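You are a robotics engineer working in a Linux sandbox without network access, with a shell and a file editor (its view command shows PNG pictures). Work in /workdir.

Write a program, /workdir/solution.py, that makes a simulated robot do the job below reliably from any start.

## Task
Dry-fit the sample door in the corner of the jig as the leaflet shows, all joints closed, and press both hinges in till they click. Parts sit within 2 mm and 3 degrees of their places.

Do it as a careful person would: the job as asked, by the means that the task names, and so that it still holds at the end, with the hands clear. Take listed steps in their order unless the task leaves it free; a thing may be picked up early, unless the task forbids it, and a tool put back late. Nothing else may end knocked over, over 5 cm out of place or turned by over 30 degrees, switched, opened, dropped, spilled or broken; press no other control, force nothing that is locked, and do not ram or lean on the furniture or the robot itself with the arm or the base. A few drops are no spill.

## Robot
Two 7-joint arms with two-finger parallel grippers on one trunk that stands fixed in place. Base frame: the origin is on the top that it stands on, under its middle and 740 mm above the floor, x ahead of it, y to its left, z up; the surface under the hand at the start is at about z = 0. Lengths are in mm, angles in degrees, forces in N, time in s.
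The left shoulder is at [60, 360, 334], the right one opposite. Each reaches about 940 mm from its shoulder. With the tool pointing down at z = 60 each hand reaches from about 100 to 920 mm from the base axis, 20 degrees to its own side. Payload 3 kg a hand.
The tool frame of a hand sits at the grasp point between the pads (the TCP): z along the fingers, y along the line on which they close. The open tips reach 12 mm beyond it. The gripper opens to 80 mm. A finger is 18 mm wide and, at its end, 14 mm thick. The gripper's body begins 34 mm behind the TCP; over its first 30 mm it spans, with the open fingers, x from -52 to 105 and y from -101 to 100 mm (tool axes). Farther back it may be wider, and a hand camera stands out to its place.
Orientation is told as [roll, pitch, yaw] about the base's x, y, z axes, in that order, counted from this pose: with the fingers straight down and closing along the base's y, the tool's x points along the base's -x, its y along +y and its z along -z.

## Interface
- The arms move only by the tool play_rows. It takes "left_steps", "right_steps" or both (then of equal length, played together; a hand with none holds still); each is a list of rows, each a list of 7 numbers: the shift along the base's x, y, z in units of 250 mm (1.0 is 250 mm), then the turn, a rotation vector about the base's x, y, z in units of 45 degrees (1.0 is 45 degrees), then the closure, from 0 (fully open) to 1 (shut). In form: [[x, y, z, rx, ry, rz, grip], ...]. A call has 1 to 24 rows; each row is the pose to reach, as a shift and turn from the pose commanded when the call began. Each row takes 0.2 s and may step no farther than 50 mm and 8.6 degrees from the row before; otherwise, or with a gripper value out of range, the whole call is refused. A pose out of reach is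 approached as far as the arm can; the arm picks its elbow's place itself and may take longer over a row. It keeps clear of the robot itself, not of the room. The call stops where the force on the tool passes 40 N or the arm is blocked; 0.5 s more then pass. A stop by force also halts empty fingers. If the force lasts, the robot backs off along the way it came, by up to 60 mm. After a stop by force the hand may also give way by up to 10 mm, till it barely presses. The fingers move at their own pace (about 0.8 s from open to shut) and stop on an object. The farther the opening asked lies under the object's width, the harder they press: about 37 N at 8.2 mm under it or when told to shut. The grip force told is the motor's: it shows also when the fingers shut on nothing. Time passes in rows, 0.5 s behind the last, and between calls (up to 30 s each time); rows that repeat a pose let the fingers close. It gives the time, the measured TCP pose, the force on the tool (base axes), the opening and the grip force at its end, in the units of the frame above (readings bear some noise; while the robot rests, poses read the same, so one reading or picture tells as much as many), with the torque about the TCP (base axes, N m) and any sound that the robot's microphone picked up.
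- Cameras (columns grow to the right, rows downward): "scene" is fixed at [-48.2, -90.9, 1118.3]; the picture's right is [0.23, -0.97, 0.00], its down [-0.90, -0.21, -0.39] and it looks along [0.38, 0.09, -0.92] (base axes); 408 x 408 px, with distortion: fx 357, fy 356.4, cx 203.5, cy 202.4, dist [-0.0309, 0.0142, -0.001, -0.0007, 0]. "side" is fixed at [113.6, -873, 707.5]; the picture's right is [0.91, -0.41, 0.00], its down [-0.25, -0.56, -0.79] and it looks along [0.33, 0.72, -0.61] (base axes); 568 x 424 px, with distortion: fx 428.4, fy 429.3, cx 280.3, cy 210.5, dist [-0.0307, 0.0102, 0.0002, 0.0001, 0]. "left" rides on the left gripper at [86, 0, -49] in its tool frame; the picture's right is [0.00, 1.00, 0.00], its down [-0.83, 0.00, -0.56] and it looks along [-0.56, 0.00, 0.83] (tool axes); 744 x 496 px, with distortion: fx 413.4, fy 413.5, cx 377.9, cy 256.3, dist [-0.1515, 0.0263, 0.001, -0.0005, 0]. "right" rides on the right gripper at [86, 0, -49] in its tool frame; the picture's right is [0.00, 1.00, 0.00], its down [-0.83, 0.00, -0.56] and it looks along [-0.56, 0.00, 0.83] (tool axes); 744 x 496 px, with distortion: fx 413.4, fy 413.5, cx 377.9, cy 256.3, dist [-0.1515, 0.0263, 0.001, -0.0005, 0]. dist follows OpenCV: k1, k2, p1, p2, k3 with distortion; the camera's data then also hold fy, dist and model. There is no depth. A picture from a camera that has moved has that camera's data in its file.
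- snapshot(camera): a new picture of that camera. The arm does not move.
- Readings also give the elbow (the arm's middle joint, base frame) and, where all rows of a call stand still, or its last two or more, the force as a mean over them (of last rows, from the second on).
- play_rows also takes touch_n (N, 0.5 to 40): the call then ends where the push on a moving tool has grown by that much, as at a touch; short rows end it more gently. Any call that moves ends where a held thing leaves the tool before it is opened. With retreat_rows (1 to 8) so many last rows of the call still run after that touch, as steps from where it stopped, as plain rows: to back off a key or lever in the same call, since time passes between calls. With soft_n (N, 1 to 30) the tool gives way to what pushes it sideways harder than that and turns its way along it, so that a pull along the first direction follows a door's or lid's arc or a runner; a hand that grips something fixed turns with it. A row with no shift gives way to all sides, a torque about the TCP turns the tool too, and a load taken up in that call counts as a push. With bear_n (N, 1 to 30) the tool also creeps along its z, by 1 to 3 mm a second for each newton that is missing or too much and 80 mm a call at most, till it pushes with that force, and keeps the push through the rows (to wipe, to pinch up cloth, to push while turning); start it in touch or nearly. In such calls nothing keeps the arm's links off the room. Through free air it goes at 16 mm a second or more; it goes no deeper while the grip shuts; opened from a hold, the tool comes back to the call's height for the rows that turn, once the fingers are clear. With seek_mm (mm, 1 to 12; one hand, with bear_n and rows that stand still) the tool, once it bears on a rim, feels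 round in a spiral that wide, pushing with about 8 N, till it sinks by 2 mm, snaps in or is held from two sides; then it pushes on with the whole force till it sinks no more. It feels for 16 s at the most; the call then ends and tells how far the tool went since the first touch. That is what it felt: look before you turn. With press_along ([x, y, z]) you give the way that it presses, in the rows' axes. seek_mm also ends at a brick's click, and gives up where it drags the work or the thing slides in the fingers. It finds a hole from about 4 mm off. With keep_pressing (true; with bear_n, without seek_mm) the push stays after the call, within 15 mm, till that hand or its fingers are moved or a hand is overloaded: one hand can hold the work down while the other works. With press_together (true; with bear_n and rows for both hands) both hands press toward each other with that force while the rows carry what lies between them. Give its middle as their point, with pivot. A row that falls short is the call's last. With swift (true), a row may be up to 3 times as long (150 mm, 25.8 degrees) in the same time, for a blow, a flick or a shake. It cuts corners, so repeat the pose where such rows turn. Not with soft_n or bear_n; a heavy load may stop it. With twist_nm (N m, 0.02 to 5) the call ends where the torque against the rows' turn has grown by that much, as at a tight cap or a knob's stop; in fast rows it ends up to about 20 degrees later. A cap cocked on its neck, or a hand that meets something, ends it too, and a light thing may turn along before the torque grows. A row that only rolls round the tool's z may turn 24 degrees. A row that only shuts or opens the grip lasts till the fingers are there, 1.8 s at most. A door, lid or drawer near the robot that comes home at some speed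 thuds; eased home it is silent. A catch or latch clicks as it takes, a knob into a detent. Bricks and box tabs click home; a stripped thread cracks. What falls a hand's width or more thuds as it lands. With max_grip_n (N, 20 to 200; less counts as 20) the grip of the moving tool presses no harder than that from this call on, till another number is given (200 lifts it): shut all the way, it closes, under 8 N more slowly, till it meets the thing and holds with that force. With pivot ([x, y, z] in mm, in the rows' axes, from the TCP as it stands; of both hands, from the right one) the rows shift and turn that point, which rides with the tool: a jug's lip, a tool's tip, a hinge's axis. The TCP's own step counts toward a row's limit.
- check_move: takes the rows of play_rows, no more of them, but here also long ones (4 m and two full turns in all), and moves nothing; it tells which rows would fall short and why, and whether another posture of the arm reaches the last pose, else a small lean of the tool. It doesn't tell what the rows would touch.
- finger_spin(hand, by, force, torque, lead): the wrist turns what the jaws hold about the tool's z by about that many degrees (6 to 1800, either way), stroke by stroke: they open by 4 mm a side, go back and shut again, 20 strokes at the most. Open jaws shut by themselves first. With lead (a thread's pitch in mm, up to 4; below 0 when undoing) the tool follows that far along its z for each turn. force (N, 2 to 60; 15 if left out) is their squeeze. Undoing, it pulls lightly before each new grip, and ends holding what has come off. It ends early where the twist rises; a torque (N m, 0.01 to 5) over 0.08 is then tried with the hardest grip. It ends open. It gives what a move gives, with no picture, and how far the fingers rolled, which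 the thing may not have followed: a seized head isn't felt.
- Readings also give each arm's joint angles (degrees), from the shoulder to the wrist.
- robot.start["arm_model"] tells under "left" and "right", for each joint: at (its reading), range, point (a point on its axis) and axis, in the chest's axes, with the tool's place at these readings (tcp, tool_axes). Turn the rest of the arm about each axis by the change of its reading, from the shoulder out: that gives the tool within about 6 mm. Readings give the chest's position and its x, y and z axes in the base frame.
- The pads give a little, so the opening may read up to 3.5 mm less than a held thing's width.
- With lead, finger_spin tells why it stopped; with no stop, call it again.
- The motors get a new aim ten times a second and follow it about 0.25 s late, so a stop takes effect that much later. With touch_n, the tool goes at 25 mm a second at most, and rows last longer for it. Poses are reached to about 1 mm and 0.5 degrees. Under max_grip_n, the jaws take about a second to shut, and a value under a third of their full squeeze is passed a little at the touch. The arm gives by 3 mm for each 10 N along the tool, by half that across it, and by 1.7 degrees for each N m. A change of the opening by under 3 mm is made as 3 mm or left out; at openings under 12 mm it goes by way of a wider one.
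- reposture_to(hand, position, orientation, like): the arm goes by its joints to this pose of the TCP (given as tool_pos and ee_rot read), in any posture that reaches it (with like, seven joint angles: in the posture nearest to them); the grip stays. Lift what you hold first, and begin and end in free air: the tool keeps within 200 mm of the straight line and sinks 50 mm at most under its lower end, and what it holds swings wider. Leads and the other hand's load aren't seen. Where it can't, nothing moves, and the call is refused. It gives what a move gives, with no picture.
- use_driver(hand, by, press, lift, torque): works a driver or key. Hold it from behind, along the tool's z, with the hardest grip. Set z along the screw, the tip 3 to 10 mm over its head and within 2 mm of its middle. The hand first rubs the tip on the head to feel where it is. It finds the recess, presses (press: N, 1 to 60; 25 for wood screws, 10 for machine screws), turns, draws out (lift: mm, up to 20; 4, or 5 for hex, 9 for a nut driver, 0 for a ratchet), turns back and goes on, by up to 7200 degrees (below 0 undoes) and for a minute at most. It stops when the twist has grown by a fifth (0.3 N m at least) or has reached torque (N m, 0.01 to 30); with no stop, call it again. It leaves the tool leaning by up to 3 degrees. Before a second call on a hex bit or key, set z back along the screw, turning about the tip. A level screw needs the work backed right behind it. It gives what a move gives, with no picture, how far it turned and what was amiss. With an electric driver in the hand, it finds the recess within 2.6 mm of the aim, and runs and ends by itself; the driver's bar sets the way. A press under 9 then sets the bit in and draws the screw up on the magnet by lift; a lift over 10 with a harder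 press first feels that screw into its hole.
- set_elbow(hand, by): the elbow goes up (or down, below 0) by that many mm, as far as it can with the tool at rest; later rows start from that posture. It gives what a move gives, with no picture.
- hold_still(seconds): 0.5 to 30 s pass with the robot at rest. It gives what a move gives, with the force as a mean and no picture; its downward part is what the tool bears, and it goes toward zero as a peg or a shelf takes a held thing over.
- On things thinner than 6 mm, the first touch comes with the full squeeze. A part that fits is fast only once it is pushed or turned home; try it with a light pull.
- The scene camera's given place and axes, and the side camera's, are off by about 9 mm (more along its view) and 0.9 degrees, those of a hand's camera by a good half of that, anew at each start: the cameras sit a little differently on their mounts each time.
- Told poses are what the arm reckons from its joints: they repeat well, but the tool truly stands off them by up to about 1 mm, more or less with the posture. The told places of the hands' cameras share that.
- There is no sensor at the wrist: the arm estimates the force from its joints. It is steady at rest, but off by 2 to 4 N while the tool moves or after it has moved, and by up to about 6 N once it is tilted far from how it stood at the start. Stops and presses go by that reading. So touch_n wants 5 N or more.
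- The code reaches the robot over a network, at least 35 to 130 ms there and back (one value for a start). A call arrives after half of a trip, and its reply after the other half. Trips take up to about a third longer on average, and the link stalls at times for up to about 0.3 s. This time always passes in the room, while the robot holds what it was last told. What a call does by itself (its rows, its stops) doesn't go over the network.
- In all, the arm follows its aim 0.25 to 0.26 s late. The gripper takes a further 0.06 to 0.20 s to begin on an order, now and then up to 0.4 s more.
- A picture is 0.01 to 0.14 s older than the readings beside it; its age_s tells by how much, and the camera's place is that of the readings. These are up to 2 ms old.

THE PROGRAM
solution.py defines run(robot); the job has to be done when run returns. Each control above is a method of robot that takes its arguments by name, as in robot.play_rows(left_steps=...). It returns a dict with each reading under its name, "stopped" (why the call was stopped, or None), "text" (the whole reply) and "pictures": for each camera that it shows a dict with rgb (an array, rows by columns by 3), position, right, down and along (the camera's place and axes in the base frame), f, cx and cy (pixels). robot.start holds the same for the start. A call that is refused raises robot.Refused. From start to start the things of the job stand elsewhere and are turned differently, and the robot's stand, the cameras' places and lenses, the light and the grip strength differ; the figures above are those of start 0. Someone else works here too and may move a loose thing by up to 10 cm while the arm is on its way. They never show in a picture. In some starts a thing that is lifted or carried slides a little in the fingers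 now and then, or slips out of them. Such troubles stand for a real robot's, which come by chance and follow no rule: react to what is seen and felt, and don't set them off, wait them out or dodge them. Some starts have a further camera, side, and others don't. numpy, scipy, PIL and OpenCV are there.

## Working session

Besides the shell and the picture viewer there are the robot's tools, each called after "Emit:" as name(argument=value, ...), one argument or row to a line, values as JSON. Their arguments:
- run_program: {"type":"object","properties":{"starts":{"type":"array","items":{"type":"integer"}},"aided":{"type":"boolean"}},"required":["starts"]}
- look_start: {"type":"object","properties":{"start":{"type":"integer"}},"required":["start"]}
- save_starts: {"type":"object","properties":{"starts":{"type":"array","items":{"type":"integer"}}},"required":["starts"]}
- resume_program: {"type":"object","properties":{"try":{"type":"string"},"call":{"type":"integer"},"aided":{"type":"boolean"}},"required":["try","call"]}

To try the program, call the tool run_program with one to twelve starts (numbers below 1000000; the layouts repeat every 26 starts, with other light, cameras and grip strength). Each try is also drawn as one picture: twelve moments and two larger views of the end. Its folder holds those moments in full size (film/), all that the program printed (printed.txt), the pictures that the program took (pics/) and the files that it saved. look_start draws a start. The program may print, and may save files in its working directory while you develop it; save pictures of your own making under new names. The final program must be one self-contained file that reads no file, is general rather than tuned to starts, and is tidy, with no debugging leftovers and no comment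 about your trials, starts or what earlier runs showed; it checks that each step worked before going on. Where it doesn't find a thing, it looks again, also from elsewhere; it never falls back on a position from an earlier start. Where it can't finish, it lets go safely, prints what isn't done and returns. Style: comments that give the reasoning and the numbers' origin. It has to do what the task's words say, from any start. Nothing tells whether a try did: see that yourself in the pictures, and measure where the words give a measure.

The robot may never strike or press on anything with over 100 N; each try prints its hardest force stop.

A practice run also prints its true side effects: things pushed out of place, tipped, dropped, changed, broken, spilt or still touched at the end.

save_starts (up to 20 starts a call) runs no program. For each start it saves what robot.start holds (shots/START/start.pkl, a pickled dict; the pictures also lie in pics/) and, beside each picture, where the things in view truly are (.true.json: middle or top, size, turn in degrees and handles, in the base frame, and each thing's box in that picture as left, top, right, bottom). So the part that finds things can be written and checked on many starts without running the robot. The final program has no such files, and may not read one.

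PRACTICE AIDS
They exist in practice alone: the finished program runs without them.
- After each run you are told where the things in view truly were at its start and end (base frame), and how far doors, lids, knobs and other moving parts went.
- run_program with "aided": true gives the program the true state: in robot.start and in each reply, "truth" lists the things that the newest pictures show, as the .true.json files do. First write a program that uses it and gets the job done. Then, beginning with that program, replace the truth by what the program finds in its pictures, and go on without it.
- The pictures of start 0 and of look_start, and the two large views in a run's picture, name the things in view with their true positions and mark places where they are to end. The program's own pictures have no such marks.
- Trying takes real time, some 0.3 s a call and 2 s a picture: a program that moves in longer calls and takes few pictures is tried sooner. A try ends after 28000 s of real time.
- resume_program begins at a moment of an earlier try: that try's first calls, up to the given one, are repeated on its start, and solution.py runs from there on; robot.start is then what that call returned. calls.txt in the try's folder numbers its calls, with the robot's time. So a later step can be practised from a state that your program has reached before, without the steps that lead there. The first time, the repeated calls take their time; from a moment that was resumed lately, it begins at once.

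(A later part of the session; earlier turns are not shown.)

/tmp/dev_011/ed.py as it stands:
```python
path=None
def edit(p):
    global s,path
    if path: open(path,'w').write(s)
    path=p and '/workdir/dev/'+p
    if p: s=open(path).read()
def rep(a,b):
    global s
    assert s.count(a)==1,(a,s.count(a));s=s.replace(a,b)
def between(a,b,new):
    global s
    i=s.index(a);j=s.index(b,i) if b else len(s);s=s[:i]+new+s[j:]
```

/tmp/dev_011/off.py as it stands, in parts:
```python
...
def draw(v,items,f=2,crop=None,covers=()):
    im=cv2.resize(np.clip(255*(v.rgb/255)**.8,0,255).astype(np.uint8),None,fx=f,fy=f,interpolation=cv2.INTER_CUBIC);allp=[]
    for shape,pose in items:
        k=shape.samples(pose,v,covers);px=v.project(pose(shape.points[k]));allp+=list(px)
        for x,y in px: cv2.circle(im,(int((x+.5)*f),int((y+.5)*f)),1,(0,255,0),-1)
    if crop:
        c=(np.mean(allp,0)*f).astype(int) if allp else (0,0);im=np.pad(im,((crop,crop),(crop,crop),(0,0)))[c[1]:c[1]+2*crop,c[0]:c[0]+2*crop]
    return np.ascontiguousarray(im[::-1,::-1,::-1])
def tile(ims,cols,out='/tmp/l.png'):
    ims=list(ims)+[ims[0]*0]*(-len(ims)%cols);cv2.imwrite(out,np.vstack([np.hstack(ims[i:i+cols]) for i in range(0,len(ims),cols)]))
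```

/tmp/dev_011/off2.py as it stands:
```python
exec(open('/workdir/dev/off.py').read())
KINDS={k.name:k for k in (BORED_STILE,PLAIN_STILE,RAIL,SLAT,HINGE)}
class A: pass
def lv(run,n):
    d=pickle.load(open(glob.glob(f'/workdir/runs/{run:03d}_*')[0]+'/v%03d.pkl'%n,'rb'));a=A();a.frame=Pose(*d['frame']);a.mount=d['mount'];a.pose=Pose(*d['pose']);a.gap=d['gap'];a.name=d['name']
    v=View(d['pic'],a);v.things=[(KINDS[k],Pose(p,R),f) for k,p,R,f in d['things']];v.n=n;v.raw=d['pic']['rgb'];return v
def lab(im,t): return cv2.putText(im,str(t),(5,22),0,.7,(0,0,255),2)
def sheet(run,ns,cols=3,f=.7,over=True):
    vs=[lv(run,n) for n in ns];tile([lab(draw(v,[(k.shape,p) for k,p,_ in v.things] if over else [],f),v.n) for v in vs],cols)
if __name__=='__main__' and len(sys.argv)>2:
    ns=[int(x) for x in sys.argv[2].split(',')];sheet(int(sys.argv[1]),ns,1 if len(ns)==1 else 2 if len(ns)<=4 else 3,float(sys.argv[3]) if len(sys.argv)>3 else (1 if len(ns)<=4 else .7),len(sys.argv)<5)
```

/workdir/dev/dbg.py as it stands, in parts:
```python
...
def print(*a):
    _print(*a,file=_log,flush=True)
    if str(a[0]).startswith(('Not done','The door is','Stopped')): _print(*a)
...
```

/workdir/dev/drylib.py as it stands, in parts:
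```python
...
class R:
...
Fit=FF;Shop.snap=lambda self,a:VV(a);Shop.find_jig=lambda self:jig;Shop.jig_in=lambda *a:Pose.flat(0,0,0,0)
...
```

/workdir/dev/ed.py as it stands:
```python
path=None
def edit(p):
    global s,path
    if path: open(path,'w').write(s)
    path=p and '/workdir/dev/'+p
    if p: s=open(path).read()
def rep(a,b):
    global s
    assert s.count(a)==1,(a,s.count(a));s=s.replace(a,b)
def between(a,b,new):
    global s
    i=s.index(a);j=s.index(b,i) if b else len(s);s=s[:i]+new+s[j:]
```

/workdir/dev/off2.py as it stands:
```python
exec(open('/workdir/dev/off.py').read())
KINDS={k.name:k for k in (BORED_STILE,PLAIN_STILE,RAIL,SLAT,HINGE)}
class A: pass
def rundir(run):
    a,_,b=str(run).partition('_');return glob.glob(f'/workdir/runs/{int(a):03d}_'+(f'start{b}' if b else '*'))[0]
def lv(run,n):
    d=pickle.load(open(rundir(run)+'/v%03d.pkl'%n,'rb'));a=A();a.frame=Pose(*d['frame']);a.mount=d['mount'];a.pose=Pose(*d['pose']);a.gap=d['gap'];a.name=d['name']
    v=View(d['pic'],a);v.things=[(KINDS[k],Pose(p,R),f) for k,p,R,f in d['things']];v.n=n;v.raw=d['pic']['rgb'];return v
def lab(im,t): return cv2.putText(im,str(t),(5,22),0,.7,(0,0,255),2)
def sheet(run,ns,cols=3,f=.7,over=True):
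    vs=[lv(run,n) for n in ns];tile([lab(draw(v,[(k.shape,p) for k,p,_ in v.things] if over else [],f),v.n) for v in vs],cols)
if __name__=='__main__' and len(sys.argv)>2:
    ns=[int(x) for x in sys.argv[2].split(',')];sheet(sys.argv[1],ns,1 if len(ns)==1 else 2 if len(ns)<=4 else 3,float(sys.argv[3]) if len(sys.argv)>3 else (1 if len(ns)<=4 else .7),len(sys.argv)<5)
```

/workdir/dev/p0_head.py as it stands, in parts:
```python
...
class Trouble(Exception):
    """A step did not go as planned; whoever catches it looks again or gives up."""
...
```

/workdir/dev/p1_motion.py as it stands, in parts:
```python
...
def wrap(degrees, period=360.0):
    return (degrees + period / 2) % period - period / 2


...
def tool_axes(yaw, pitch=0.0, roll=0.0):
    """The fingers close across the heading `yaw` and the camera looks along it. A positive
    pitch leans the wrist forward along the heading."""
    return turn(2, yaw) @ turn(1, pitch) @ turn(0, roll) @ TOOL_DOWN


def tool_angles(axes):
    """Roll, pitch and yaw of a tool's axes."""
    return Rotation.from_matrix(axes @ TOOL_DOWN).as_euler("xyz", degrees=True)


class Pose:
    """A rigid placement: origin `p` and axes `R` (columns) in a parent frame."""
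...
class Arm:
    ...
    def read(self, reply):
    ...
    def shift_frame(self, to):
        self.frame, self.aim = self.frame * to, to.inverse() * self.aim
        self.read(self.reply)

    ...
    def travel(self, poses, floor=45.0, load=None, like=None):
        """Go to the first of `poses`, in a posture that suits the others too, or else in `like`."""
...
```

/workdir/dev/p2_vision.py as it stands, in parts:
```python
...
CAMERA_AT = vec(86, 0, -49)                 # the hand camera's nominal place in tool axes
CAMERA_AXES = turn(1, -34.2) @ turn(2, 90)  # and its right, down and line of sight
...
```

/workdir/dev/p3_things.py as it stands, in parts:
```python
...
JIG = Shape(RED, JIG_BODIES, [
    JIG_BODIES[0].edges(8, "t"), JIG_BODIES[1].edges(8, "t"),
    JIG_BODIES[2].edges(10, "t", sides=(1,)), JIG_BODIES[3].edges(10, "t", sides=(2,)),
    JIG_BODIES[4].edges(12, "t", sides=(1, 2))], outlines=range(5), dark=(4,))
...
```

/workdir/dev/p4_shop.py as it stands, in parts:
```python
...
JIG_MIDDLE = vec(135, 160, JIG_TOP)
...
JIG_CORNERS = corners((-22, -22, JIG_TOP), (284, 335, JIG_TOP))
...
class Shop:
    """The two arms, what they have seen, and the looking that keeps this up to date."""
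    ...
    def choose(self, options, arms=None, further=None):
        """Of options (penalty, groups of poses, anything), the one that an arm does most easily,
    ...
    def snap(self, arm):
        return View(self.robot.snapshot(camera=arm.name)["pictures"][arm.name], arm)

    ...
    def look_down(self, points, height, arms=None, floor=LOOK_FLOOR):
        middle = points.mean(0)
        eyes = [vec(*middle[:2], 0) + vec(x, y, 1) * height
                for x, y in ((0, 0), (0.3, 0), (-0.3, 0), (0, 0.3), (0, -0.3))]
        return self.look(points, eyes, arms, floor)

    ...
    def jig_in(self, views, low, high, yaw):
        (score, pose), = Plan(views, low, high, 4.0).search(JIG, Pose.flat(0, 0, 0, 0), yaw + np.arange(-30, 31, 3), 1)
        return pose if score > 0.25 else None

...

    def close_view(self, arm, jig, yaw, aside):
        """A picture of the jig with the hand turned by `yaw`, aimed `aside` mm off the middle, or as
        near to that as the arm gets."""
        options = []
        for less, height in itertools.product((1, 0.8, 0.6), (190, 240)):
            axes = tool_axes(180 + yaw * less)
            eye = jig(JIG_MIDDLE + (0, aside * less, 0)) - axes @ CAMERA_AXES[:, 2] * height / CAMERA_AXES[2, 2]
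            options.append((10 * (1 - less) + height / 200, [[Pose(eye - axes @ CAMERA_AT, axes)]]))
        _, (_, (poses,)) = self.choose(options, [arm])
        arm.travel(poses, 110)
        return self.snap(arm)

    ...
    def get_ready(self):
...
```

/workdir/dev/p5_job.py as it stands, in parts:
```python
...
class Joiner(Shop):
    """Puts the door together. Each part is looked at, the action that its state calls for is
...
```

```bash
cd /workdir && cut -c1-900 /tmp/dry9.txt /tmp/dry20.txt; cat dev/drylib.py; diff dev/old32/p1_motion.py dev/p1_motion.py; sed -n '/def calibrate/,/def find_leaflet/p' dev/old32/p4_shop.py
```

```text
9 [450. 260.] FAIL no arm reaches there t306 cpu9 clo:l1 close_view:NONE clo:l1 close_view:NONE clo:l1 close_view:NONE clo:r1 clo:r2 clo:r4 clo:r1 clo:r2 clo:r1 loo:r21 mov:r8 g3 sli:r1 move_board:NONE drag:NONE move_board:NONE drag:NONE move_board:NONE drag:NONE move_board:NONE drag:NONE move_board:NONE drag:NONE loo:r11 loo:r9 move_board:NONE drag:NONE move_board:NONE drag:NONE move_board:NONE drag:NONE loo:r12 move_board:NONE drag:NONE loo:r11 move_board:NONE drag:NONE loo:r11 move_board:NONE drag:NONE loo:r9 move_board:NONE drag:NONE move_board:NONE drag:NONE
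20 [450. 260.] FAIL no arm reaches there t314 cpu11 clo:l1 close_view:NONE clo:l1 close_view:NONE clo:l1 close_view:NONE clo:r1 clo:r2 clo:r4 clo:r1 clo:r2 clo:r1 loo:r21 mov:r5 g2 sli:r1 move_board:NONE drag:NONE move_board:NONE drag:NONE move_board:NONE drag:NONE move_board:NONE drag:NONE move_board:NONE drag:NONE loo:r9 move_board:NONE drag:NONE move_board:NONE drag:NONE move_board:NONE drag:NONE move_board:NONE drag:NONE move_board:NONE drag:NONE move_board:NONE drag:NONE move_board:NONE drag:NONE move_board:NONE drag:NONE
exec(open('/workdir/dev/off2.py').read());exec(open('/workdir/dev/truth.py').read())
S=int(sys.argv[1]);V=len(sys.argv)>2
st=pickle.load(open(f'/workdir/shots/{S}/start.pkl','rb'))
T0=things(S);leaf=[t for t in T0 if t['name']=='leaflet'][0]
(sc,jig),=Plan([View(st['pictures']['scene'])],(-50,-1000),(900,1000),4.).search(JIG,Pose.flat(0,0,0,0),180+np.arange(-30,31,3),1)
if sc<.25: jig=Pose.flat(leaf['centre'][0]-142,leaf['centre'][1]+159,0,180)
jig=Pose.flat(round(jig.p[0]/50)*50,round((jig.p[1]-10)/50)*50+10,0,180)
jig=Pose.flat(jig.p[0],{5:160,8:260,18:160,25:260}.get(S,jig.p[1]),0,180)
if S==18: jig.p[0]=500
class R:
    class Refused(Exception): pass
    def __init__(s): s.start=st;s.o={k:v for k,v in st.items() if k!='pictures'};s.o.update(stopped=None,text='');s.t=0;s.width=0
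    def put(s,a,pose,q):
        r,p,y=Rotation.from_matrix(pose.R@TOOL_DOWN).as_euler('xyz',degrees=True)
        s.o=dict(s.o);s.o.update({a.name+'_tool_pos':pose.p,a.name+'_ee_rot':[r,p,y],a.name+'_joint angles':q,'text':''});return s.o
    def reposture_to(s,hand,position,orientation,like):
        a=s.arms[hand];s.t+=1.7;return s.put(a,a.tool_at(np.array(like)),like)
    def play_rows(s,**k):
        n=[x for x in k if x.endswith('_steps')][0];a=s.arms[n[:-6]];rows=k[n];s.t+=.7+.2*len(rows)
        r=np.array(rows[-1]);base=a.frame*a.aim;goal=Pose(base.p+r[:3]*250,Rotation.from_rotvec(r[3:6]*45,degrees=True).as_matrix()@base.R)
        q=a.postures(a.frame.inverse()*goal);q=q[((q>a.low)&(q<a.high)).all(1)]
        if not len(q): print('   !! no posture for row',a.name,goal.p,sys._getframe(3).f_code.co_name);q=a.joints[None]
        q=q[np.abs(q-a.joints).max(1).argmin()]
        if np.abs(q-a.joints).max()>60 and abs(q[1])>5: print('   !! jump',a.name,goal.p,[sys._getframe(k).f_code.co_name for k in (3,4,5)],a.joints.round(),q.round())
        o=s.put(a,goal,q);o[a.name+'_finger_gap']=max(80*(1-r[6]),s.width)
        if sys._getframe(3).f_code.co_name=='press_in': a.clicked=True
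        return o
class FF:
    share=worst=1;worth=1.25;slack=.3;hits=shown=np.ones(30);shares=np.ones(1)
    def __init__(s,shape,pose,*a,**k): s.pose=pose
class VV:
    def __init__(s,a): s.arm=a;s.told=a.pose
    def warmth(s,p): return np.zeros(len(p))
Fit=FF;Shop.snap=lambda self,a:VV(a);Shop.find_jig=lambda self:jig;Shop.jig_in=lambda *a:Pose.flat(0,0,0,0)
def fl(self):
    self.look(corners((-50,-110,0),(-170,420,240))[[0,2,5,7]],[vec(x,155,380) for x in (130,60,200)])
    c=Pose.flat(*leaf['centre'][:2],0,leaf['yaw']);self.mark_room(jig,jig.inverse()*c*Pose.flat(0,-96.5,0,0),213)
Shop.find_leaflet=fl
def sv(self,height=380):
    n=0
    for x,y in SURVEY:
        try: self.look_down(patch(vec(x,y,0),120,220),height);n+=1
        except Trouble: print('   !! no survey view',x,y)
    K={'bored stile':BORED_STILE,'plain stile':PLAIN_STILE,'door rail':RAIL,'beaded slat':SLAT,'cup hinge':HINGE};self.loose=[]
    for t in T0:
        k=K.get(t['name'])
        if k is HINGE:
            rest=HINGE.rests[0 if t['tilt']>100 else 1 if t['tilt']<20 else 2];p=Pose.flat(0,0,0,t['yaw'])*rest;p=p.shifted((t['centre']-p((0,.8,30)))*(1,1,0))
        elif k: p=Pose.flat(*t['centre'][:2],t['foot_top_z'][1],t['yaw'])
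        if k: self.loose.append(Thing(k,jig.inverse()*p))
Shop.survey=sv
Shop.shows_groove=lambda self,t,side:side==-1
co=Joiner.close_on
def co2(self,arm,thing,tool,width,opening): self.robot.width=width-.5;co(self,arm,thing,tool,width,opening)
Joiner.close_on=co2
lg=Joiner.let_go
def lg2(self,*a): lg(self,*a);self.robot.width=0
Joiner.let_go=lg2
ch=Shop.choose;log=[]
def ch2(self,options,arms=None,further=None):
    who=sys._getframe(1).f_code.co_name
    if who=='take': who=sys._getframe(2).f_code.co_name
    try: arm,o=ch(self,options,arms,further)
    except Trouble: log.append(who+':NONE');raise
    c=o[0]+sum(arm.cost(p) for p in o[1])
    if who not in('look','calibrate') or c>9: log.append('%s:%s%.0f'%(who[:3],arm.name[0],c))
    return arm,o
Shop.choose=ch2
_g=Arm.glide
def g2(self,*a):
    r=_g(self,*a)
    if sys._getframe(1).f_code.co_name=='carry': log.append('g%.0f'%r[0])
    return r
Arm.glide=g2
_ca=Joiner.carry
def ca2(self,arm,thing,grip,put):
    qs=[];rp=Arm.reposture
    def rp2(s,q): qs.append(s.joints+(q-s.joints)*np.linspace(0,1,8)[:,None]);rp(s,q)
    Arm.reposture=rp2
    try: _ca(self,arm,thing,grip,put)
    finally: Arm.reposture=rp
    ps=[arm.frame.inverse()*arm.tool_at(q)*grip.inverse() for q in np.vstack(qs)]
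    h=max(p.p[2] for p in ps);tilt=max(math.degrees(math.acos(min(1,p.R[2,2]))) for p in ps) if thing.kind is not HINGE else 0
    out=max(np.abs(p.p[:2]-np.clip(p.p[:2],*WELL_INSIDE)).sum() for p in ps)
    if h>150 or tilt>20 or out>50: log[-1]+='(h%.0f t%.0f o%.0f)'%(h,tilt,out)
Joiner.carry=ca2
_T=Trouble.__init__
def _tr(self,*a):
    _T(self,*a)
    if 'no arm' not in a[0]: log.append('<%s>'%a[0])
Trouble.__init__=_tr
295c295,297
<             fixed = np.vstack([self.obstacles(), np.c_[self.balls(self.joints), BALL_RADIUS][BALL_LINK == 0]])
---
>             # The arm's own foot gets 18 mm extra, for a rail's tenons and for the path's own play.
>             foot = np.c_[self.balls(self.joints), BALL_RADIUS + 18][BALL_LINK == 0]
>             fixed = np.vstack([self.obstacles(), foot])
    def calibrate(self, arm):
        """A hand camera sits up to 15 mm and a degree off its told place. Seen with the wrist
        turned different ways, the jig gives both that error and its own pose; two views side by
        side tell the jig's turn from the camera's."""
        views = [self.look_down(JIG_CORNERS, 340, [arm])]
        jig = self.jig_in(views, (-130, -130), (400, 450), 0)
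        if jig is None:
            raise Trouble(f"the {arm.name} camera does not see the jig")
        wide = (24, 14, 8, 4, 2, 2)
        fit = Fit(JIG, jig, views, reaches=wide, mount=arm.mount)
        for yaw, aside in ((-120, 0), (-65, 0), (0, 140), (0, -140), (65, 0), (120, 0)):
            options = []
            for less, height in itertools.product((1, 0.8, 0.6), (190, 240)):
                axes = tool_axes(180 + yaw * less)
                eye = fit.pose(JIG_MIDDLE + (0, aside * less, 0)) - axes @ CAMERA_AXES[:, 2] * height / CAMERA_AXES[2, 2]
                options.append((10 * (1 - less) + height / 200, [[Pose(eye - axes @ CAMERA_AT, axes)]]))
            try:
                arm.travel(self.choose(options, [arm])[1][1][0], 110)
            except Trouble:
                continue
            views.append(self.snap(arm))
            fit = Fit(JIG, fit.pose, views, reaches=wide, mount=arm.mount)
        if len(views) < 6 or fit.share < 0.8:
            raise Trouble(f"the {arm.name} camera could not be calibrated")
        arm.shift_frame(fit.pose)

    def find_leaflet(self):
```

```bash
cd /workdir && cat > /tmp/e.py <<'E'
exec(open('/workdir/dev/ed.py').read())
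edit('p4_shop.py')
between("    def close_view(self","    def find_leaflet",'''    def close_views(self, arm, jig, ways):
        """Pictures of the jig, taken in the best of some ways (penalty, yaw, asides): the hand is
        turned by `yaw` and aimed at each of the points `asides` mm off the jig's middle."""
        options = []
        for (penalty, yaw, asides), height in itertools.product(ways, (190, 240)):
            axes = tool_axes(180 + yaw)
            back = axes @ (CAMERA_AXES[:, 2] * height / CAMERA_AXES[2, 2] + CAMERA_AT)
            options.append((penalty + height / 200,
                            [[Pose(jig(JIG_MIDDLE + (0, aside, 0)) - back, axes)] for aside in asides]))
        views = []
        for poses in self.choose(options, [arm])[1][1]:
            arm.travel(poses, 110)
            views.append(self.snap(arm))
        return views

    def calibrate(self, arm):
        """A hand camera sits up to 15 mm and a degree off its told place. Two views side by side, the
        further apart the better, tell the jig's turn from the camera's; more with the hand turned
        different ways then tell the jig's place from the camera's."""
        overview = self.look_down(JIG_CORNERS, 340, [arm])
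        jig = self.jig_in([overview], (-130, -130), (400, 450), 0)
        if jig is None:
            raise Trouble(f"the {arm.name} camera does not see the jig")
        both = dict(reaches=(24, 14, 8, 4, 2, 2), mount=arm.mount)
        fit = Fit(JIG, jig, [overview], **both)
        pairs = [(abs(yaw) / 5 + (280 - left - right) / 6, yaw, (right, -left))
                 for yaw, left, right in itertools.product(range(-60, 61, 15), *[(140, 110, 70, 20)] * 2)
                 if left + right > 130]
        views = self.close_views(arm, fit.pose, pairs)
        fit = Fit(JIG, fit.pose, views, (0, 0, 0, 0, 0, 10), **both)
        for yaw in (-65, -120, 65, 120):
            try:
                views += self.close_views(arm, fit.pose, [(less / 10, yaw * (1 - less / 100), [0]) for less in (0, 20, 40)])
            except Trouble:
                continue
            fit = Fit(JIG, fit.pose, views, (20, 20, 0, 0, 0, 0), **both)
        if len(views) < 5 or fit.share < 0.7:
            raise Trouble(f"the {arm.name} camera could not be calibrated")
        arm.shift_frame(fit.pose)

''')
edit(None)
E
python3 /tmp/e.py; cat > /tmp/dc.py <<'E'
exec(open('/workdir/dev/drylib.py').read())
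r=R();j=Joiner(r);r.arms={a.name:a for a in j.arms}
cv=Shop.close_views
def cv2_(self,arm,jig,ways):
    old=self.snap
    def sn(a):
        e=a.pose(CAMERA_AT);d=a.pose.R@CAMERA_AXES[:,2];p=e-d*(e[2]-12)/d[2]
        log.append('[%.0f@%.0f h%.0f]'%(wrap(tool_angles(a.pose.R)[2]-180),p[1]-160,e[2]-12));return old(a)
    self.snap=sn
    try: return cv(self,arm,jig,ways)
    finally: del self.snap
Shop.close_views=cv2_
try: j.get_ready();e='OK'
except Trouble as x: e='FAIL'
print(S,jig.p[:2],e,' '.join(log))
E
for n in 0 1 3 9 10 15 23; do OMP_NUM_THREADS=1 python3 /tmp/dc.py $n | cut -c1-520; done
```

```text
0 [500. 110.] OK clo:l3 [0@140 h190] [0@-140 h190] clo:l1 [-65@0 h190] clo:l1 [-120@-0 h190] clo:l3 [65@0 h190] clo:l2 [120@-0 h190] clo:r11 [-15@140 h190] [-15@-140 h190] clo:r3 [-52@-0 h190] clo:r2 [-120@-0 h190] clo:r2 [65@0 h190] clo:r1 [120@0 h190]
1 [500. 160.] OK clo:l5 [0@140 h190] [-0@-140 h190] clo:l1 [-65@-0 h190] clo:l1 [-120@0 h190] clo:l4 [65@-0 h190] clo:l1 [120@-0 h190] clo:r5 [0@140 h190] [0@-140 h190] clo:r3 [-52@0 h190] clo:r2 [-120@0 h190] clo:r2 [65@0 h190] clo:r1 [120@-0 h190]
3 [500. 260.] OK clo:l17 [45@140 h240] [45@-140 h240] clo:l3 [-65@0 h190] clo:l1 [-120@0 h190] clo:l4 [65@0 h240] clo:l3 [120@0 h190] clo:r1 [0@140 h190] [0@-140 h190] clo:r3 [-52@-0 h190] clo:r2 [-120@-0 h190] clo:r2 [65@0 h190] clo:r1 [120@-0 h190]
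9 [450. 260.] OK clo:l28 [60@140 h240] [60@-110 h240] clo:l8 [-65@0 h190] clo:l3 [-120@-0 h240] clo:l3 [65@-0 h240] clo:l2 [120@0 h190] clo:r4 [0@140 h190] [0@-140 h190] clo:r4 [-65@0 h190] clo:r1 [-120@0 h190] clo:r2 [65@0 h190] clo:r1 [120@0 h190]
10 [500. 210.] OK clo:l11 [15@140 h190] [15@-140 h190] clo:l1 [-65@0 h190] clo:l1 [-120@-0 h190] clo:l4 [65@0 h240] clo:l1 [120@-0 h190] clo:r3 [0@140 h190] [0@-140 h190] clo:r2 [-65@0 h190] clo:r2 [-120@0 h190] clo:r2 [65@-0 h190] clo:r1 [120@0 h190]
15 [450. 210.] OK clo:l19 [30@140 h240] [30@-110 h240] clo:l3 [-65@-0 h190] clo:l1 [-120@0 h190] clo:l3 [65@0 h240] clo:l1 [120@-0 h190] clo:r4 [0@140 h190] [0@-140 h190] clo:r4 [-65@0 h190] clo:r1 [-120@-0 h190] clo:r2 [65@0 h240] clo:r1 [120@0 h190]
23 [500. 660.] OK clo:l35 [-60@70 h240] [-60@-140 h240] clo:l3 [-65@0 h240] clo:l2 [-120@0 h240] clo:l20 [65@-0 h190] clo:l3 [120@0 h240] loo:r17 close_views:NONE loo:r16 close_views:NONE loo:r16 close_views:NONE
```

```bash
cd /workdir && sed -n '66,175p' runs/038_start161/log.txt | grep -v "OTHER POST\|  move r\|  move l" | cut -c1-140 | head -90
```

```text
t670 hinge [-118.   554.6   17.5] y125.9 t107.5
 > stage
  fit measure [69] [-121.   552.8   12.8] y126.8 t107.9 moved [-3.2 -2.4 -4.7] s0.66 w0.27 k1.12 
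  gap0 r t685 aim [-81.  581.8  15.4] d [ 0.2 -0.4  0.1] F [ 1.4 -0.8  0.8] gap 18.0 J [4, 32, -9, 129, 14, 19, -52]  
   TEXT stopped in row 6 (right hand): the held thing left the tool; the commanded pose is now the measured one | right joints allow a turn 
  TROUBLE the right hand was stopped near [-81. 582.  75.]: stopped in row 6 (right hand): the held thing left the tool; the commanded pose 
  best measure [70] [-106.4  565.5   77.1] y122.8 t107.3 moved [11.1 10.7  0. ] s0.18 w0.13 k0.41
  fit measure [70] [-103.   565.8   80.6] y125.3 t110.0 moved [3.3 0.3 3.4] s0.14 w0.08 k3.76 
 > search
  best measure [72] [-108.8  558.3   17.5] y126.0 t107.5 moved [0.2 0.1 0. ] s0.60 w0.51 k0.21
t707 hinge [-108.8  558.3   17.5] y126.0 t107.5
t717 REVIEW (0.1 0.1 0.0) (-0.0 0.1 -0.0) (0.0 0.0 0.0) (0.0 0.0 0.0) (0.0 0.0 0.0) (0.0 0.0 0.0) (0.0 0.4 0.0) (0.4 0.4 0.0)
t720 hinge [-109.3  557.6   17.5] y126.4 t107.5
 > stage
  fit measure [75] [-112.4  555.5   12.9] y127.2 t107.2 moved [-3.3 -2.5 -4.6] s0.63 w0.23 k0.90 
  gap0 r t735 aim [-72.3 584.7  15.4] d [ 0.3 -0.4  0.3] F [ 1.8 -0.5  0.7] gap 18.0 J [0, 31, -6, 131, 10, 18, -51]  
t756 hinge [128.3  99.4  41.8] y179.8 t107.5
 > stand_up
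  gap0 l t778 aim [127.8 159.5  42.6] d [-0.7 -0.5 -0.5] F [0.2 0.2 4.6] gap 18.0 J [50, 40, 8, 108, -29, 77, -14]  
  TROUBLE the left arm was stopped: stopped (left hand): the held thing left the tool; the commanded pose is now the measured one
  best measure [78] [154.2 196.9  97.9] y-179.2 t101.5 moved [-4.8  5.2  0. ] s0.22 w0.14 k0.35
  fit measure [78] [154.4 197.8  98.7] y-178.3 t103.3 moved [0.1 0.9 0.8] s0.28 w0.19 k0.83 
 > search
  best measure [81] [11.8 77.4 42.5] y-86.2 t0.0 moved [-2.   5.9  0. ] s0.19 w0.18 k0.33
  fit measure [81] [11.8 77.5 43.2] y-86.6 t0.3 moved [0.1 0.2 0.7] s0.21 w0.18 k1.46 
  best measure [80, 81] [13.1 71.4 42.5] y-88.8 t0.0 moved [-0.6 -0.1  0. ] s0.25 w0.21 k0.34
  fit measure [80, 81] [13.7 71.3 41.2] y-90.0 t0.2 moved [ 0.5 -0.1 -1.3] s0.25 w0.17 k2.53 
  TROUBLE no arm reaches there
  best measure [86] [  9.4 475.1  17.5] y169.7 t107.5 moved [-8.3  2.2  0. ] s0.30 w0.25 k0.41
  fit measure [86] [ 12.2 475.   16.7] y171.3 t104.6 moved [ 2.9 -0.2 -0.8] s0.46 w0.17 k3.18 
  best measure [85, 86] [ 17.5 473.7  17.5] y171.6 t107.5 moved [-0.2  0.8  0. ] s0.30 w0.23 k0.46
  fit measure [85, 86] [ 17.6 472.8  10.3] y173.6 t109.1 moved [ 0.1 -0.9 -7.2] s0.28 w0.27 k2.17 
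  best measure [87] [-15.2 336.9  36.1] y177.4 t0.0 moved [-7.6  6.5  0. ] s0.18 w0.10 k0.34
  fit measure [87] [-24.8 338.1  16.4] y173.7 t2.0 moved [ -9.6   1.2 -19.7] s0.22 w0.03 k4.01 
  best measure [85, 87] [ -7.5 330.2  36.1] y-178.1 t0.0 moved [ 0.  -0.1  0. ] s0.25 w0.16 k0.34
  fit measure [85, 87] [ -5.5 332.1  40.2] y-168.0 t1.0 moved [2.1 1.9 4.1] s0.19 w0.15 k1.23 
  best measure [88] [226.9 452.   18.9] y-8.0 t90.0 moved [5.6 5.2 0. ] s0.32 w0.07 k0.24
  fit measure [88] [234.1 450.9  35.1] y-8.0 t98.5 moved [ 7.1 -1.1 16.2] s0.41 w0.10 k2.65 
  best measure [85, 88] [221.3 446.7  18.9] y-8.1 t90.0 moved [ 0.  -0.1  0. ] s0.28 w0.10 k0.40
  fit measure [85, 88] [218.8 448.2  18.5] y-7.7 t92.6 moved [-2.5  1.5 -0.4] s0.27 w0.05 k0.95 
  TROUBLE a hinge is nowhere to be seen
  best measure [89] [164.6 187.4  97.9] y178.5 t101.5 moved [ 5.5 -4.2  0. ] s0.22 w0.17 k0.29
  fit measure [89] [165.9 187.3  98.7] y179.6 t102.1 moved [ 1.3 -0.1  0.9] s0.23 w0.17 k0.78 
 > search
  best measure [91] [155.4 234.9  36.1] y179.6 t0.0 moved [-0.1 -0.6  0. ] s0.47 w0.29 k0.24
  fit measure [91] [155.6 236.6  38.6] y-176.8 t1.2 moved [0.2 1.7 2.5] s0.43 w0.24 k1.41 
  best measure [90, 91] [155.4 234.9  36.1] y179.8 t0.0 moved [-0.1 -0.5  0. ] s0.46 w0.16 k0.24
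  fit measure [90, 91] [155.9 235.7  32.6] y-176.8 t2.1 moved [ 0.5  0.7 -3.5] s0.46 w0.29 k1.46 
  best measure [92] [175.6 215.5  36.1] y-2.6 t0.0 moved [4.4 5.9 0. ] s0.29 w0.15 k0.42
  fit measure [92] [176.6 214.   32.2] y2.8 t1.1 moved [ 1.  -1.5 -3.9] s0.27 w0.08 k2.11 
  best measure [90, 92] [160.  219.7  36.1] y-10.2 t0.0 moved [-11.2  10.1   0. ] s0.36 w0.23 k0.39
  fit measure [90, 92] [159.3 220.   39.9] y-12.1 t0.4 moved [-0.7  0.2  3.8] s0.37 w0.22 k1.58 
  best measure [94] [167.1 204.5  36.1] y0.3 t0.0 moved [ -0.2 -12.3   0. ] s0.24 w0.18 k0.32
  fit measure [94] [169.6 203.6  42.8] y0.1 t1.9 moved [ 2.5 -0.9  6.7] s0.26 w0.20 k0.83 
  best measure [93, 94] [176.2 222.6  36.1] y-5.1 t0.0 moved [8.9 5.8 0. ] s0.28 w0.24 k0.33
  fit measure [93, 94] [176.  223.   30.9] y-1.2 t2.9 moved [-0.3  0.4 -5.2] s0.34 w0.26 k1.45 
  best measure [95] [184.3 267.4  42.5] y-90.0 t0.0 moved [1. 4. 0.] s0.25 w0.10 k0.26
  fit measure [95] [185.2 266.8  49.3] y-87.4 t3.9 moved [ 1.  -0.7  6.8] s0.33 w0.20 k1.29 
  best measure [93, 95] [183.4 261.4  42.5] y-100.5 t0.0 moved [ 0.1 -2.   0. ] s0.29 w0.18 k0.30
  fit measure [93, 95] [183.5 261.6  41.1] y-100.0 t0.6 moved [ 0.1  0.2 -1.4] s0.30 w0.17 k1.28 
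  best measure [97] [ 0.1 -4.7 18.9] y-87.3 t90.0 moved [-12.1   9.4   0. ] s0.28 w0.13 k0.64
  fit measure [97] [ -1.5 -13.   28.9] y-81.5 t104.2 moved [-1.6 -8.2 10. ] s0.26 w0.13 k11.74 
  best measure [96, 97] [ 13.  -20.2  18.9] y-89.7 t90.0 moved [ 0.8 -6.   0. ] s0.36 w0.00 k0.44
  fit measure [96, 97] [ 10.9 -24.5  15.6] y-89.2 t99.3 moved [-2.1 -4.3 -3.3] s0.41 w0.00 k4.76 
  best measure [100] [-119.6  261.    11.5] y152.5 t0.0 moved [-8.  -8.1  0. ] s0.22 w0.11 k1.60
  fit measure [100] [-119.   263.2    3.6] y149.9 t0.3 moved [ 0.6  2.2 -7.9] s0.33 w0.14 k51.83 
  best measure [99, 100] [-113.6  256.7   11.5] y161.5 t0.0 moved [ -2.  -12.4   0. ] s0.35 w0.17 k0.42
  fit measure [99, 100] [-113.9  256.5   12.3] y163.9 t0.7 moved [-0.2 -0.2  0.8] s0.32 w0.11 k0.84 
  best measure [101] [ 16.4 481.2  18.9] y-7.1 t90.0 moved [0.9 4.3 0. ] s0.28 w0.07 k0.31
  fit measure [101] [ 14.6 479.7  16.7] y-7.8 t88.1 moved [-1.8 -1.5 -2.2] s0.34 w0.00 k3.30 
  best measure [99, 101] [ 15.5 476.8  18.9] y-7.4 t90.0 moved [ 0.1 -0.1  0. ] s0.34 w0.12 k0.26
  fit measure [99, 101] [ 15.  476.9  19.6] y-7.3 t91.2 moved [-0.6  0.1  0.7] s0.40 w0.11 k2.43 
  best measure [103] [183.7 266.2  42.5] y-87.8 t0.0 moved [ 0.1 -5.4  0. ] s0.23 w0.06 k0.42
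  fit measure [103] [184.7 265.3  46.9] y-86.5 t0.3 moved [ 1.  -0.9  4.4] s0.28 w0.14 k2.04 
  best measure [102, 103] [183.6 271.5  42.5] y-88.2 t0.0 moved [-0.  -0.1  0. ] s0.31 w0.13 k0.56
  fit measure [102, 103] [183.2 272.3  41.3] y-88.7 t1.7 moved [-0.4  0.8 -1.2] s0.32 w0.04 k0.78 
  best measure [104] [177.1 221.6  36.1] y176.9 t0.0 moved [5.2 5.8 0. ] s0.30 w0.00 k0.30
  fit measure [104] [177.2 221.2  35.7] y175.9 t4.3 moved [ 0.1 -0.4 -0.4] s0.40 w0.24 k1.60 
  best measure [102, 104] [176.  215.   36.1] y177.6 t0.0 moved [ 4.1 -0.8  0. ] s0.29 w0.26 k0.41
  fit measure [102, 104] [176.8 215.1  36.1] y175.9 t0.6 moved [ 0.8  0.1 -0. ] s0.31 w0.27 k1.30 
  best measure [105] [227.  451.8  18.9] y-8.1 t90.0 moved [4.7 6.2 0. ] s0.31 w0.00 k0.22
  fit measure [105] [233.  450.8  34.2] y-8.1 t99.6 moved [ 6.1 -0.9 15.3] s0.38 w0.00 k4.91 
  best measure [102, 105] [225.6 450.4  18.9] y-7.8 t90.0 moved [3.3 4.9 0. ] s0.32 w0.07 k0.27
  fit measure [102, 105] [224.9 448.6  16.9] y-6.4 t98.5 moved [-0.7 -1.9 -2. ] s0.37 w0.06 k3.25 
  TROUBLE a hinge is nowhere to be seen
  best measure [106] [157.9 195.7  97.9] y178.4 t101.5 moved [-1.2  4.   0. ] s0.25 w0.10 k0.28
  fit measure [106] [160.1 196.6  90.5] y178.0 t95.8 moved [ 2.3  0.9 -7.3] s0.22 w0.12 k0.66 
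 > search
  best measure [109] [  5.2 236.3  42.5] y-89.9 t0.0 moved [-8.3 -1.3  0. ] s0.17 w0.09 k0.34
  fit measure [109] [  6.6 235.5  41.9] y-95.1 t1.4 moved [ 1.4 -0.8 -0.6] s0.18 w0.09 k2.04 
```

```bash
cd /workdir && grep -v "OTHER POST\|  move r\|  move l\|gap0\|best \|fit \|lineup\|groove" runs/038_start162/log.txt | cut -c1-160 | sed -n '30,100p'
```

```text
 > lay
t344 slat 2 offset [23.36, -0.24, 0.0] yaw 0.15  t0.0
 > push 0 [0. 0.]
t358 slat 2 offset [-0.01, -0.27, 0.0] yaw -0.11  t0.0
t359 REVIEW (-0.5 0.2 -0.0) (0.1 -0.0 0.0) (0.0 0.8 -0.1) (-0.1 -0.1 -0.1)
t365 slat 3 offset [53.48, 368.4, -6.6] yaw -1.65  t0.0
 > lay
t405 slat 3 offset [23.33, -0.82, 0.0] yaw 0.29  t0.0
 > push 0 [0. 0.]
t428 slat 3 offset [0.22, -0.63, 0.0] yaw 0.28  t0.0
t430 REVIEW (-0.1 0.4 -0.1) (0.3 0.1 -0.1) (0.0 0.6 -0.2) (-0.4 -0.1 -0.3) (0.4 -0.5 0.1)
t435 slat 4 offset [83.22, 364.81, -6.6] yaw -0.41  t0.0
 > lay
t484 slat 4 offset [19.6, -0.35, 0.0] yaw 0.12  t0.0
 > push 0 [0. 0.]
t501 slat 4 offset [-0.26, 1.28, 0.0] yaw 0.21  t0.0
t502 REVIEW (-0.6 0.6 -0.1) (-0.6 0.3 -0.0) (-0.0 0.9 0.1) (-0.0 0.2 0.2) (0.0 -0.3 0.2) (-0.3 1.4 0.3)
t519 second rail offset [70.0, -572.37, -12.0] yaw -179.95  t0.0
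 > lay
t570 second rail offset [23.17, 26.0, 0.0] yaw 0.20  t0.0
 > slide [0. 0.]
t591 second rail offset [-0.07, 0.27, 0.0] yaw -0.13  t0.0
t594 REVIEW (-0.6 0.4 0.0) (-0.3 0.2 0.0) (0.0 0.0 0.0) (0.0 0.0 0.0) (0.0 0.0 0.0) (-0.2 1.4 0.4) (-0.5 1.2 -0.2)
t604 plain stile offset [-27.65, -342.64, -12.0] yaw -88.14  t0.0
 > lay
  glide cost inf
  REFUSED l [2, -4, -104, 133, -10, 60, 12] [-5, 0, -61, 125, -26, 43, -21] own 200 room 318 it found no way there; nothing moved
  REFUSED l [2, -4, -104, 133, -10, 60, 12] [-14, 4, -15, 117, -42, 27, -54] own 202 room 131 it found no way there; nothing moved
  REFUSED l [2, -4, -104, 133, -10, 60, 12] [-24, 7, 31, 110, -58, 10, -87] own 206 room 116 it found no way there; nothing moved
  REFUSED l [2, -4, -104, 133, -10, 60, 12] [-34, 11, 77, 102, -74, -6, -120] own 203 room 275 it found no way there; nothing moved
  REFUSED l [2, -4, -104, 133, -10, 60, 12] [-44, 14, 123, 94, -90, -23, -152] own 23 room 361 it found no way there; nothing moved
  REFUSED l [2, -4, -104, 133, -10, 60, 12] [-11, -7, -57, 133, -45, 50, -12] own 161 room 278 it found no way there; nothing moved
  REFUSED l [2, -4, -104, 133, -10, 60, 12] [-25, -10, -11, 134, -79, 41, -35] own 149 room 251 it found no way there; nothing moved
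  REFUSED l [2, -4, -104, 133, -10, 60, 12] [-39, -12, 35, 134, -114, 32, -59] own 153 room 86 it found no way there; nothing moved
t662 plain stile offset [28.86, 13.05, 0.0] yaw -0.48  t0.0
 > slide [0. 0.]
t685 plain stile offset [-0.12, 1.56, 0.0] yaw 0.01  t0.0
 > slide [ 0.  -1.1]
t701 plain stile offset [-0.19, 0.81, 0.0] yaw 0.00  t0.0
 > slide [ 0.  -1.7]
t717 plain stile offset [-0.32, 0.38, 0.0] yaw 0.03  t0.0
t718 REVIEW (-0.3 0.8 -0.1) (0.0 0.7 -0.0) (0.0 0.0 0.0) (0.0 0.0 0.0) (0.0 0.0 0.0) (0.0 0.0 0.0) (0.0 1.0 0.0) (-0.3 0.7 0.1)
 > slide [0. 0.]
t732 REVIEW (-0.6 0.5 -0.0) (0.0 0.3 0.0) (0.0 0.0 0.0) (0.0 0.0 0.0) (0.0 0.0 0.0) (0.0 0.0 0.0) (0.0 1.0 -0.0) (-0.2 0.5 0.0)
t736 hinge [-53.6 607.8  17.5] y44.3 t107.5
 > stage
t770 hinge [128.5  98.3  41.8] y179.9 t107.5
 > stand_up
t821 hinge [149.6 279.7  42.5] y-0.4 t0.0
 > press_in
  inserted [-0.  -0.5  2.8] l t842 aim [10.2 61.9 91.7] d [ 0.2 -0.1  0.3] F [ 0.3 -0.9 -0.4] gap 18.0 J [29, 13, -7, 146, 4, 21, 17]  
  HEARD snap t847 [ 5.6 -2.  17.6]
t853 REVIEW (-0.2 0.7 -0.0) (0.0 0.5 0.0) (0.0 0.0 0.0) (0.0 0.0 0.0) (0.0 0.0 0.0) (0.0 0.0 0.0) (-0.0 1.1 -0.0) (-0.1 0.6 0.1)
 > slide [0. 0.]
t866 REVIEW (-0.9 0.5 -0.0) (0.0 -0.1 0.0) (0.0 0.0 0.0) (0.0 0.0 0.0) (0.0 0.0 0.0) (0.0 0.0 0.0) (-0.0 1.6 -0.1) (-0.1 0.3 0.0)
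 > slide [0. 0.]
t879 REVIEW (-0.6 0.5 0.0) (0.0 0.1 0.0) (0.0 0.0 0.0) (0.0 0.0 0.0) (0.0 0.0 0.0) (0.0 0.0 0.0) (-0.0 1.6 0.2) (0.1 0.4 -0.0)
 > slide [0. 0.]
t893 REVIEW (-0.8 0.4 0.0) (0.0 -0.1 0.0) (0.0 0.0 0.0) (0.0 0.0 0.0) (0.0 0.0 0.0) (0.0 0.0 0.0) (-0.0 1.0 -0.2) (0.0 0.4 -0.0)
t906 hinge [-128.4  440.2   17.5] y-149.0 t107.5
 > stage
t943 hinge [128.1  98.   41.8] y179.8 t107.5
 > stand_up
t994 hinge [149.9 280.1  42.5] y0.1 t0.0
 > press_in
  inserted [-0.3  0.1  2.5] l t1016 aim [ 11.  241.7  92.4] d [ 0.2  0.5 -0. ] F [ 1.  -0.6 -0.1] gap 18.0 J [47, 23, -8, 128, 5, 28, 35]  
  HEARD snap t1021 [ 2.9 -3.1 19.2]
t1027 REVIEW (-0.6 0.5 -0.1) (0.0 0.2 0.0) (0.0 0.0 0.0) (0.0 0.0 0.0) (0.0 0.0 0.0) (0.0 0.0 0.0) (-0.0 1.1 -0.3) (0.1 0.5 -0.0)
 > slide [0. 0.]
t1041 REVIEW (-0.7 0.4 0.1) (0.0 0.1 0.0) (0.0 0.0 0.0) (0.0 0.0 0.0) (0.0 0.0 0.0) (0.0 0.0 0.0) (-0.0 1.5 -0.1) (0.0 0.4 -0.0)
 > slide [0. 0.]
```

```bash
cd /workdir && sed -n '175,420p' runs/038_start161/log.txt | grep -v "OTHER POST\|  move r\|  move l\|best \|fit " | cut -c1-140 | head -40; cat > /tmp/v.py <<'E'
import sys
sys.argv=sys.argv[:1]
exec(open('/workdir/dev/off2.py').read())
ims=[]
for n in (78,79,80,90,91,92):
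    v=lv('38_161',n);ims.append(lab(draw(v,[],.7),f'{n}'))
tile(ims,3)
E
python3 /tmp/v.py
```

```text
t1165 hinge [177.7 215.4  43.5] y-0.4 t90.0
t1171 REVIEW (-0.4 0.3 -0.0) (-0.0 0.1 0.0) (0.0 0.0 0.0) (0.0 0.0 0.0) (0.0 0.0 0.0) (0.0 0.0 0.0) (0.0 0.5 -0.0) (0.3 0.3 0.0)
t1183 hinge [176.  214.1  43.5] y-1.3 t90.0
 > stage
  TROUBLE the hinge is not where it was
 > search
  TROUBLE no arm reaches there
  TROUBLE a hinge is nowhere to be seen
t1341 hinge [177.6 214.9  43.5] y-0.0 t90.0
t1350 REVIEW (0.1 0.3 -0.1) (-0.0 -0.0 -0.1) (0.0 0.0 0.0) (0.0 0.0 0.0) (0.0 0.0 0.0) (0.0 0.0 0.0) (0.0 0.5 -0.1) (0.8 0.1 -0.0)
 > search
  TROUBLE no arm reaches there
  TROUBLE a hinge is nowhere to be seen
t1479 hinge [180.5 217.   38.4] y-2.0 t84.2
t1484 REVIEW (-0.3 -0.1 -0.1) (0.0 -0.5 0.1) (0.0 0.0 0.0) (0.0 0.0 0.0) (0.0 0.0 0.0) (0.0 0.0 0.0) (0.0 0.1 -0.1) (0.6 -0.2 0.0)
 > search
t1583 hinge [223.9 438.6  37.4] y-8.1 t95.3
 > stage
  TROUBLE the hinge is not where it was
 > search
  TROUBLE a hinge is nowhere to be seen
 > search
t1765 hinge [177.9 218.4  43.6] y-2.2 t76.7
t1768 REVIEW (-0.4 -0.5 -0.1) (0.0 -1.0 0.2) (0.0 0.0 0.0) (0.0 0.0 0.0) (0.0 0.0 0.0) (0.0 0.0 0.0) (0.0 -0.2 -0.1) (0.6 -0.5 0.0)
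t1776 hinge [177.7 218.7  43.6] y-2.4 t76.7
 > stage
  gap0 l t1786 aim [179.6 266.7  43. ] d [ 0.5 -0.2  0.5] F [-1.3 -0.2  2.3] gap 18.0 J [55, 28, 5, 129, -6, 23, -43]  
 > search
t1812 hinge [127.9 100.6  43.5] y0.5 t90.0
 > stand_up
  gap0 l t1824 aim [127.9 160.   42.6] d [0.3 0.2 0.4] F [-3.   0.7  7. ] gap 17.4 J [60, 39, -2, 109, -22, 75, -18]  
t1857 hinge [109.6 278.9  42.5] y179.4 t0.0
 > press_in
  gap0 r t1877 aim [109.9 267.3 101.2] d [-0.1  0.1 -0.8] F [ 0.7 -0.5 -0.7] gap 18.0 J [-53, 60, 81, 146, -78, 61, -2]  
  lineup [ 5.8  0.1 20.5] [ 16.1  62.2 110.2] y-0.2 t178.9
  inserted [ 0.4 -0.1  2.2] r t1890 aim [ 16.4  61.9 112.7] d [ 0.1  0.1 -0.3] F [ 0.7 -0.5 -0.6] gap 17.1 J [25, 32, 23, 111, -20, 40, 61] 
  HEARD snap t1895 [ 3.1  6.4 16.6]
t1907 REVIEW (-0.0 0.1 -0.0) (-0.0 -0.2 -0.0) (0.0 0.0 0.0) (0.0 0.0 0.0) (0.0 0.0 0.0) (0.0 0.0 0.0) (0.0 0.7 -0.0) (0.7 0.3 -0.0)
t1909 hinge [-112.8  470.6   17.5] y-28.8 t107.5
 > stage
```

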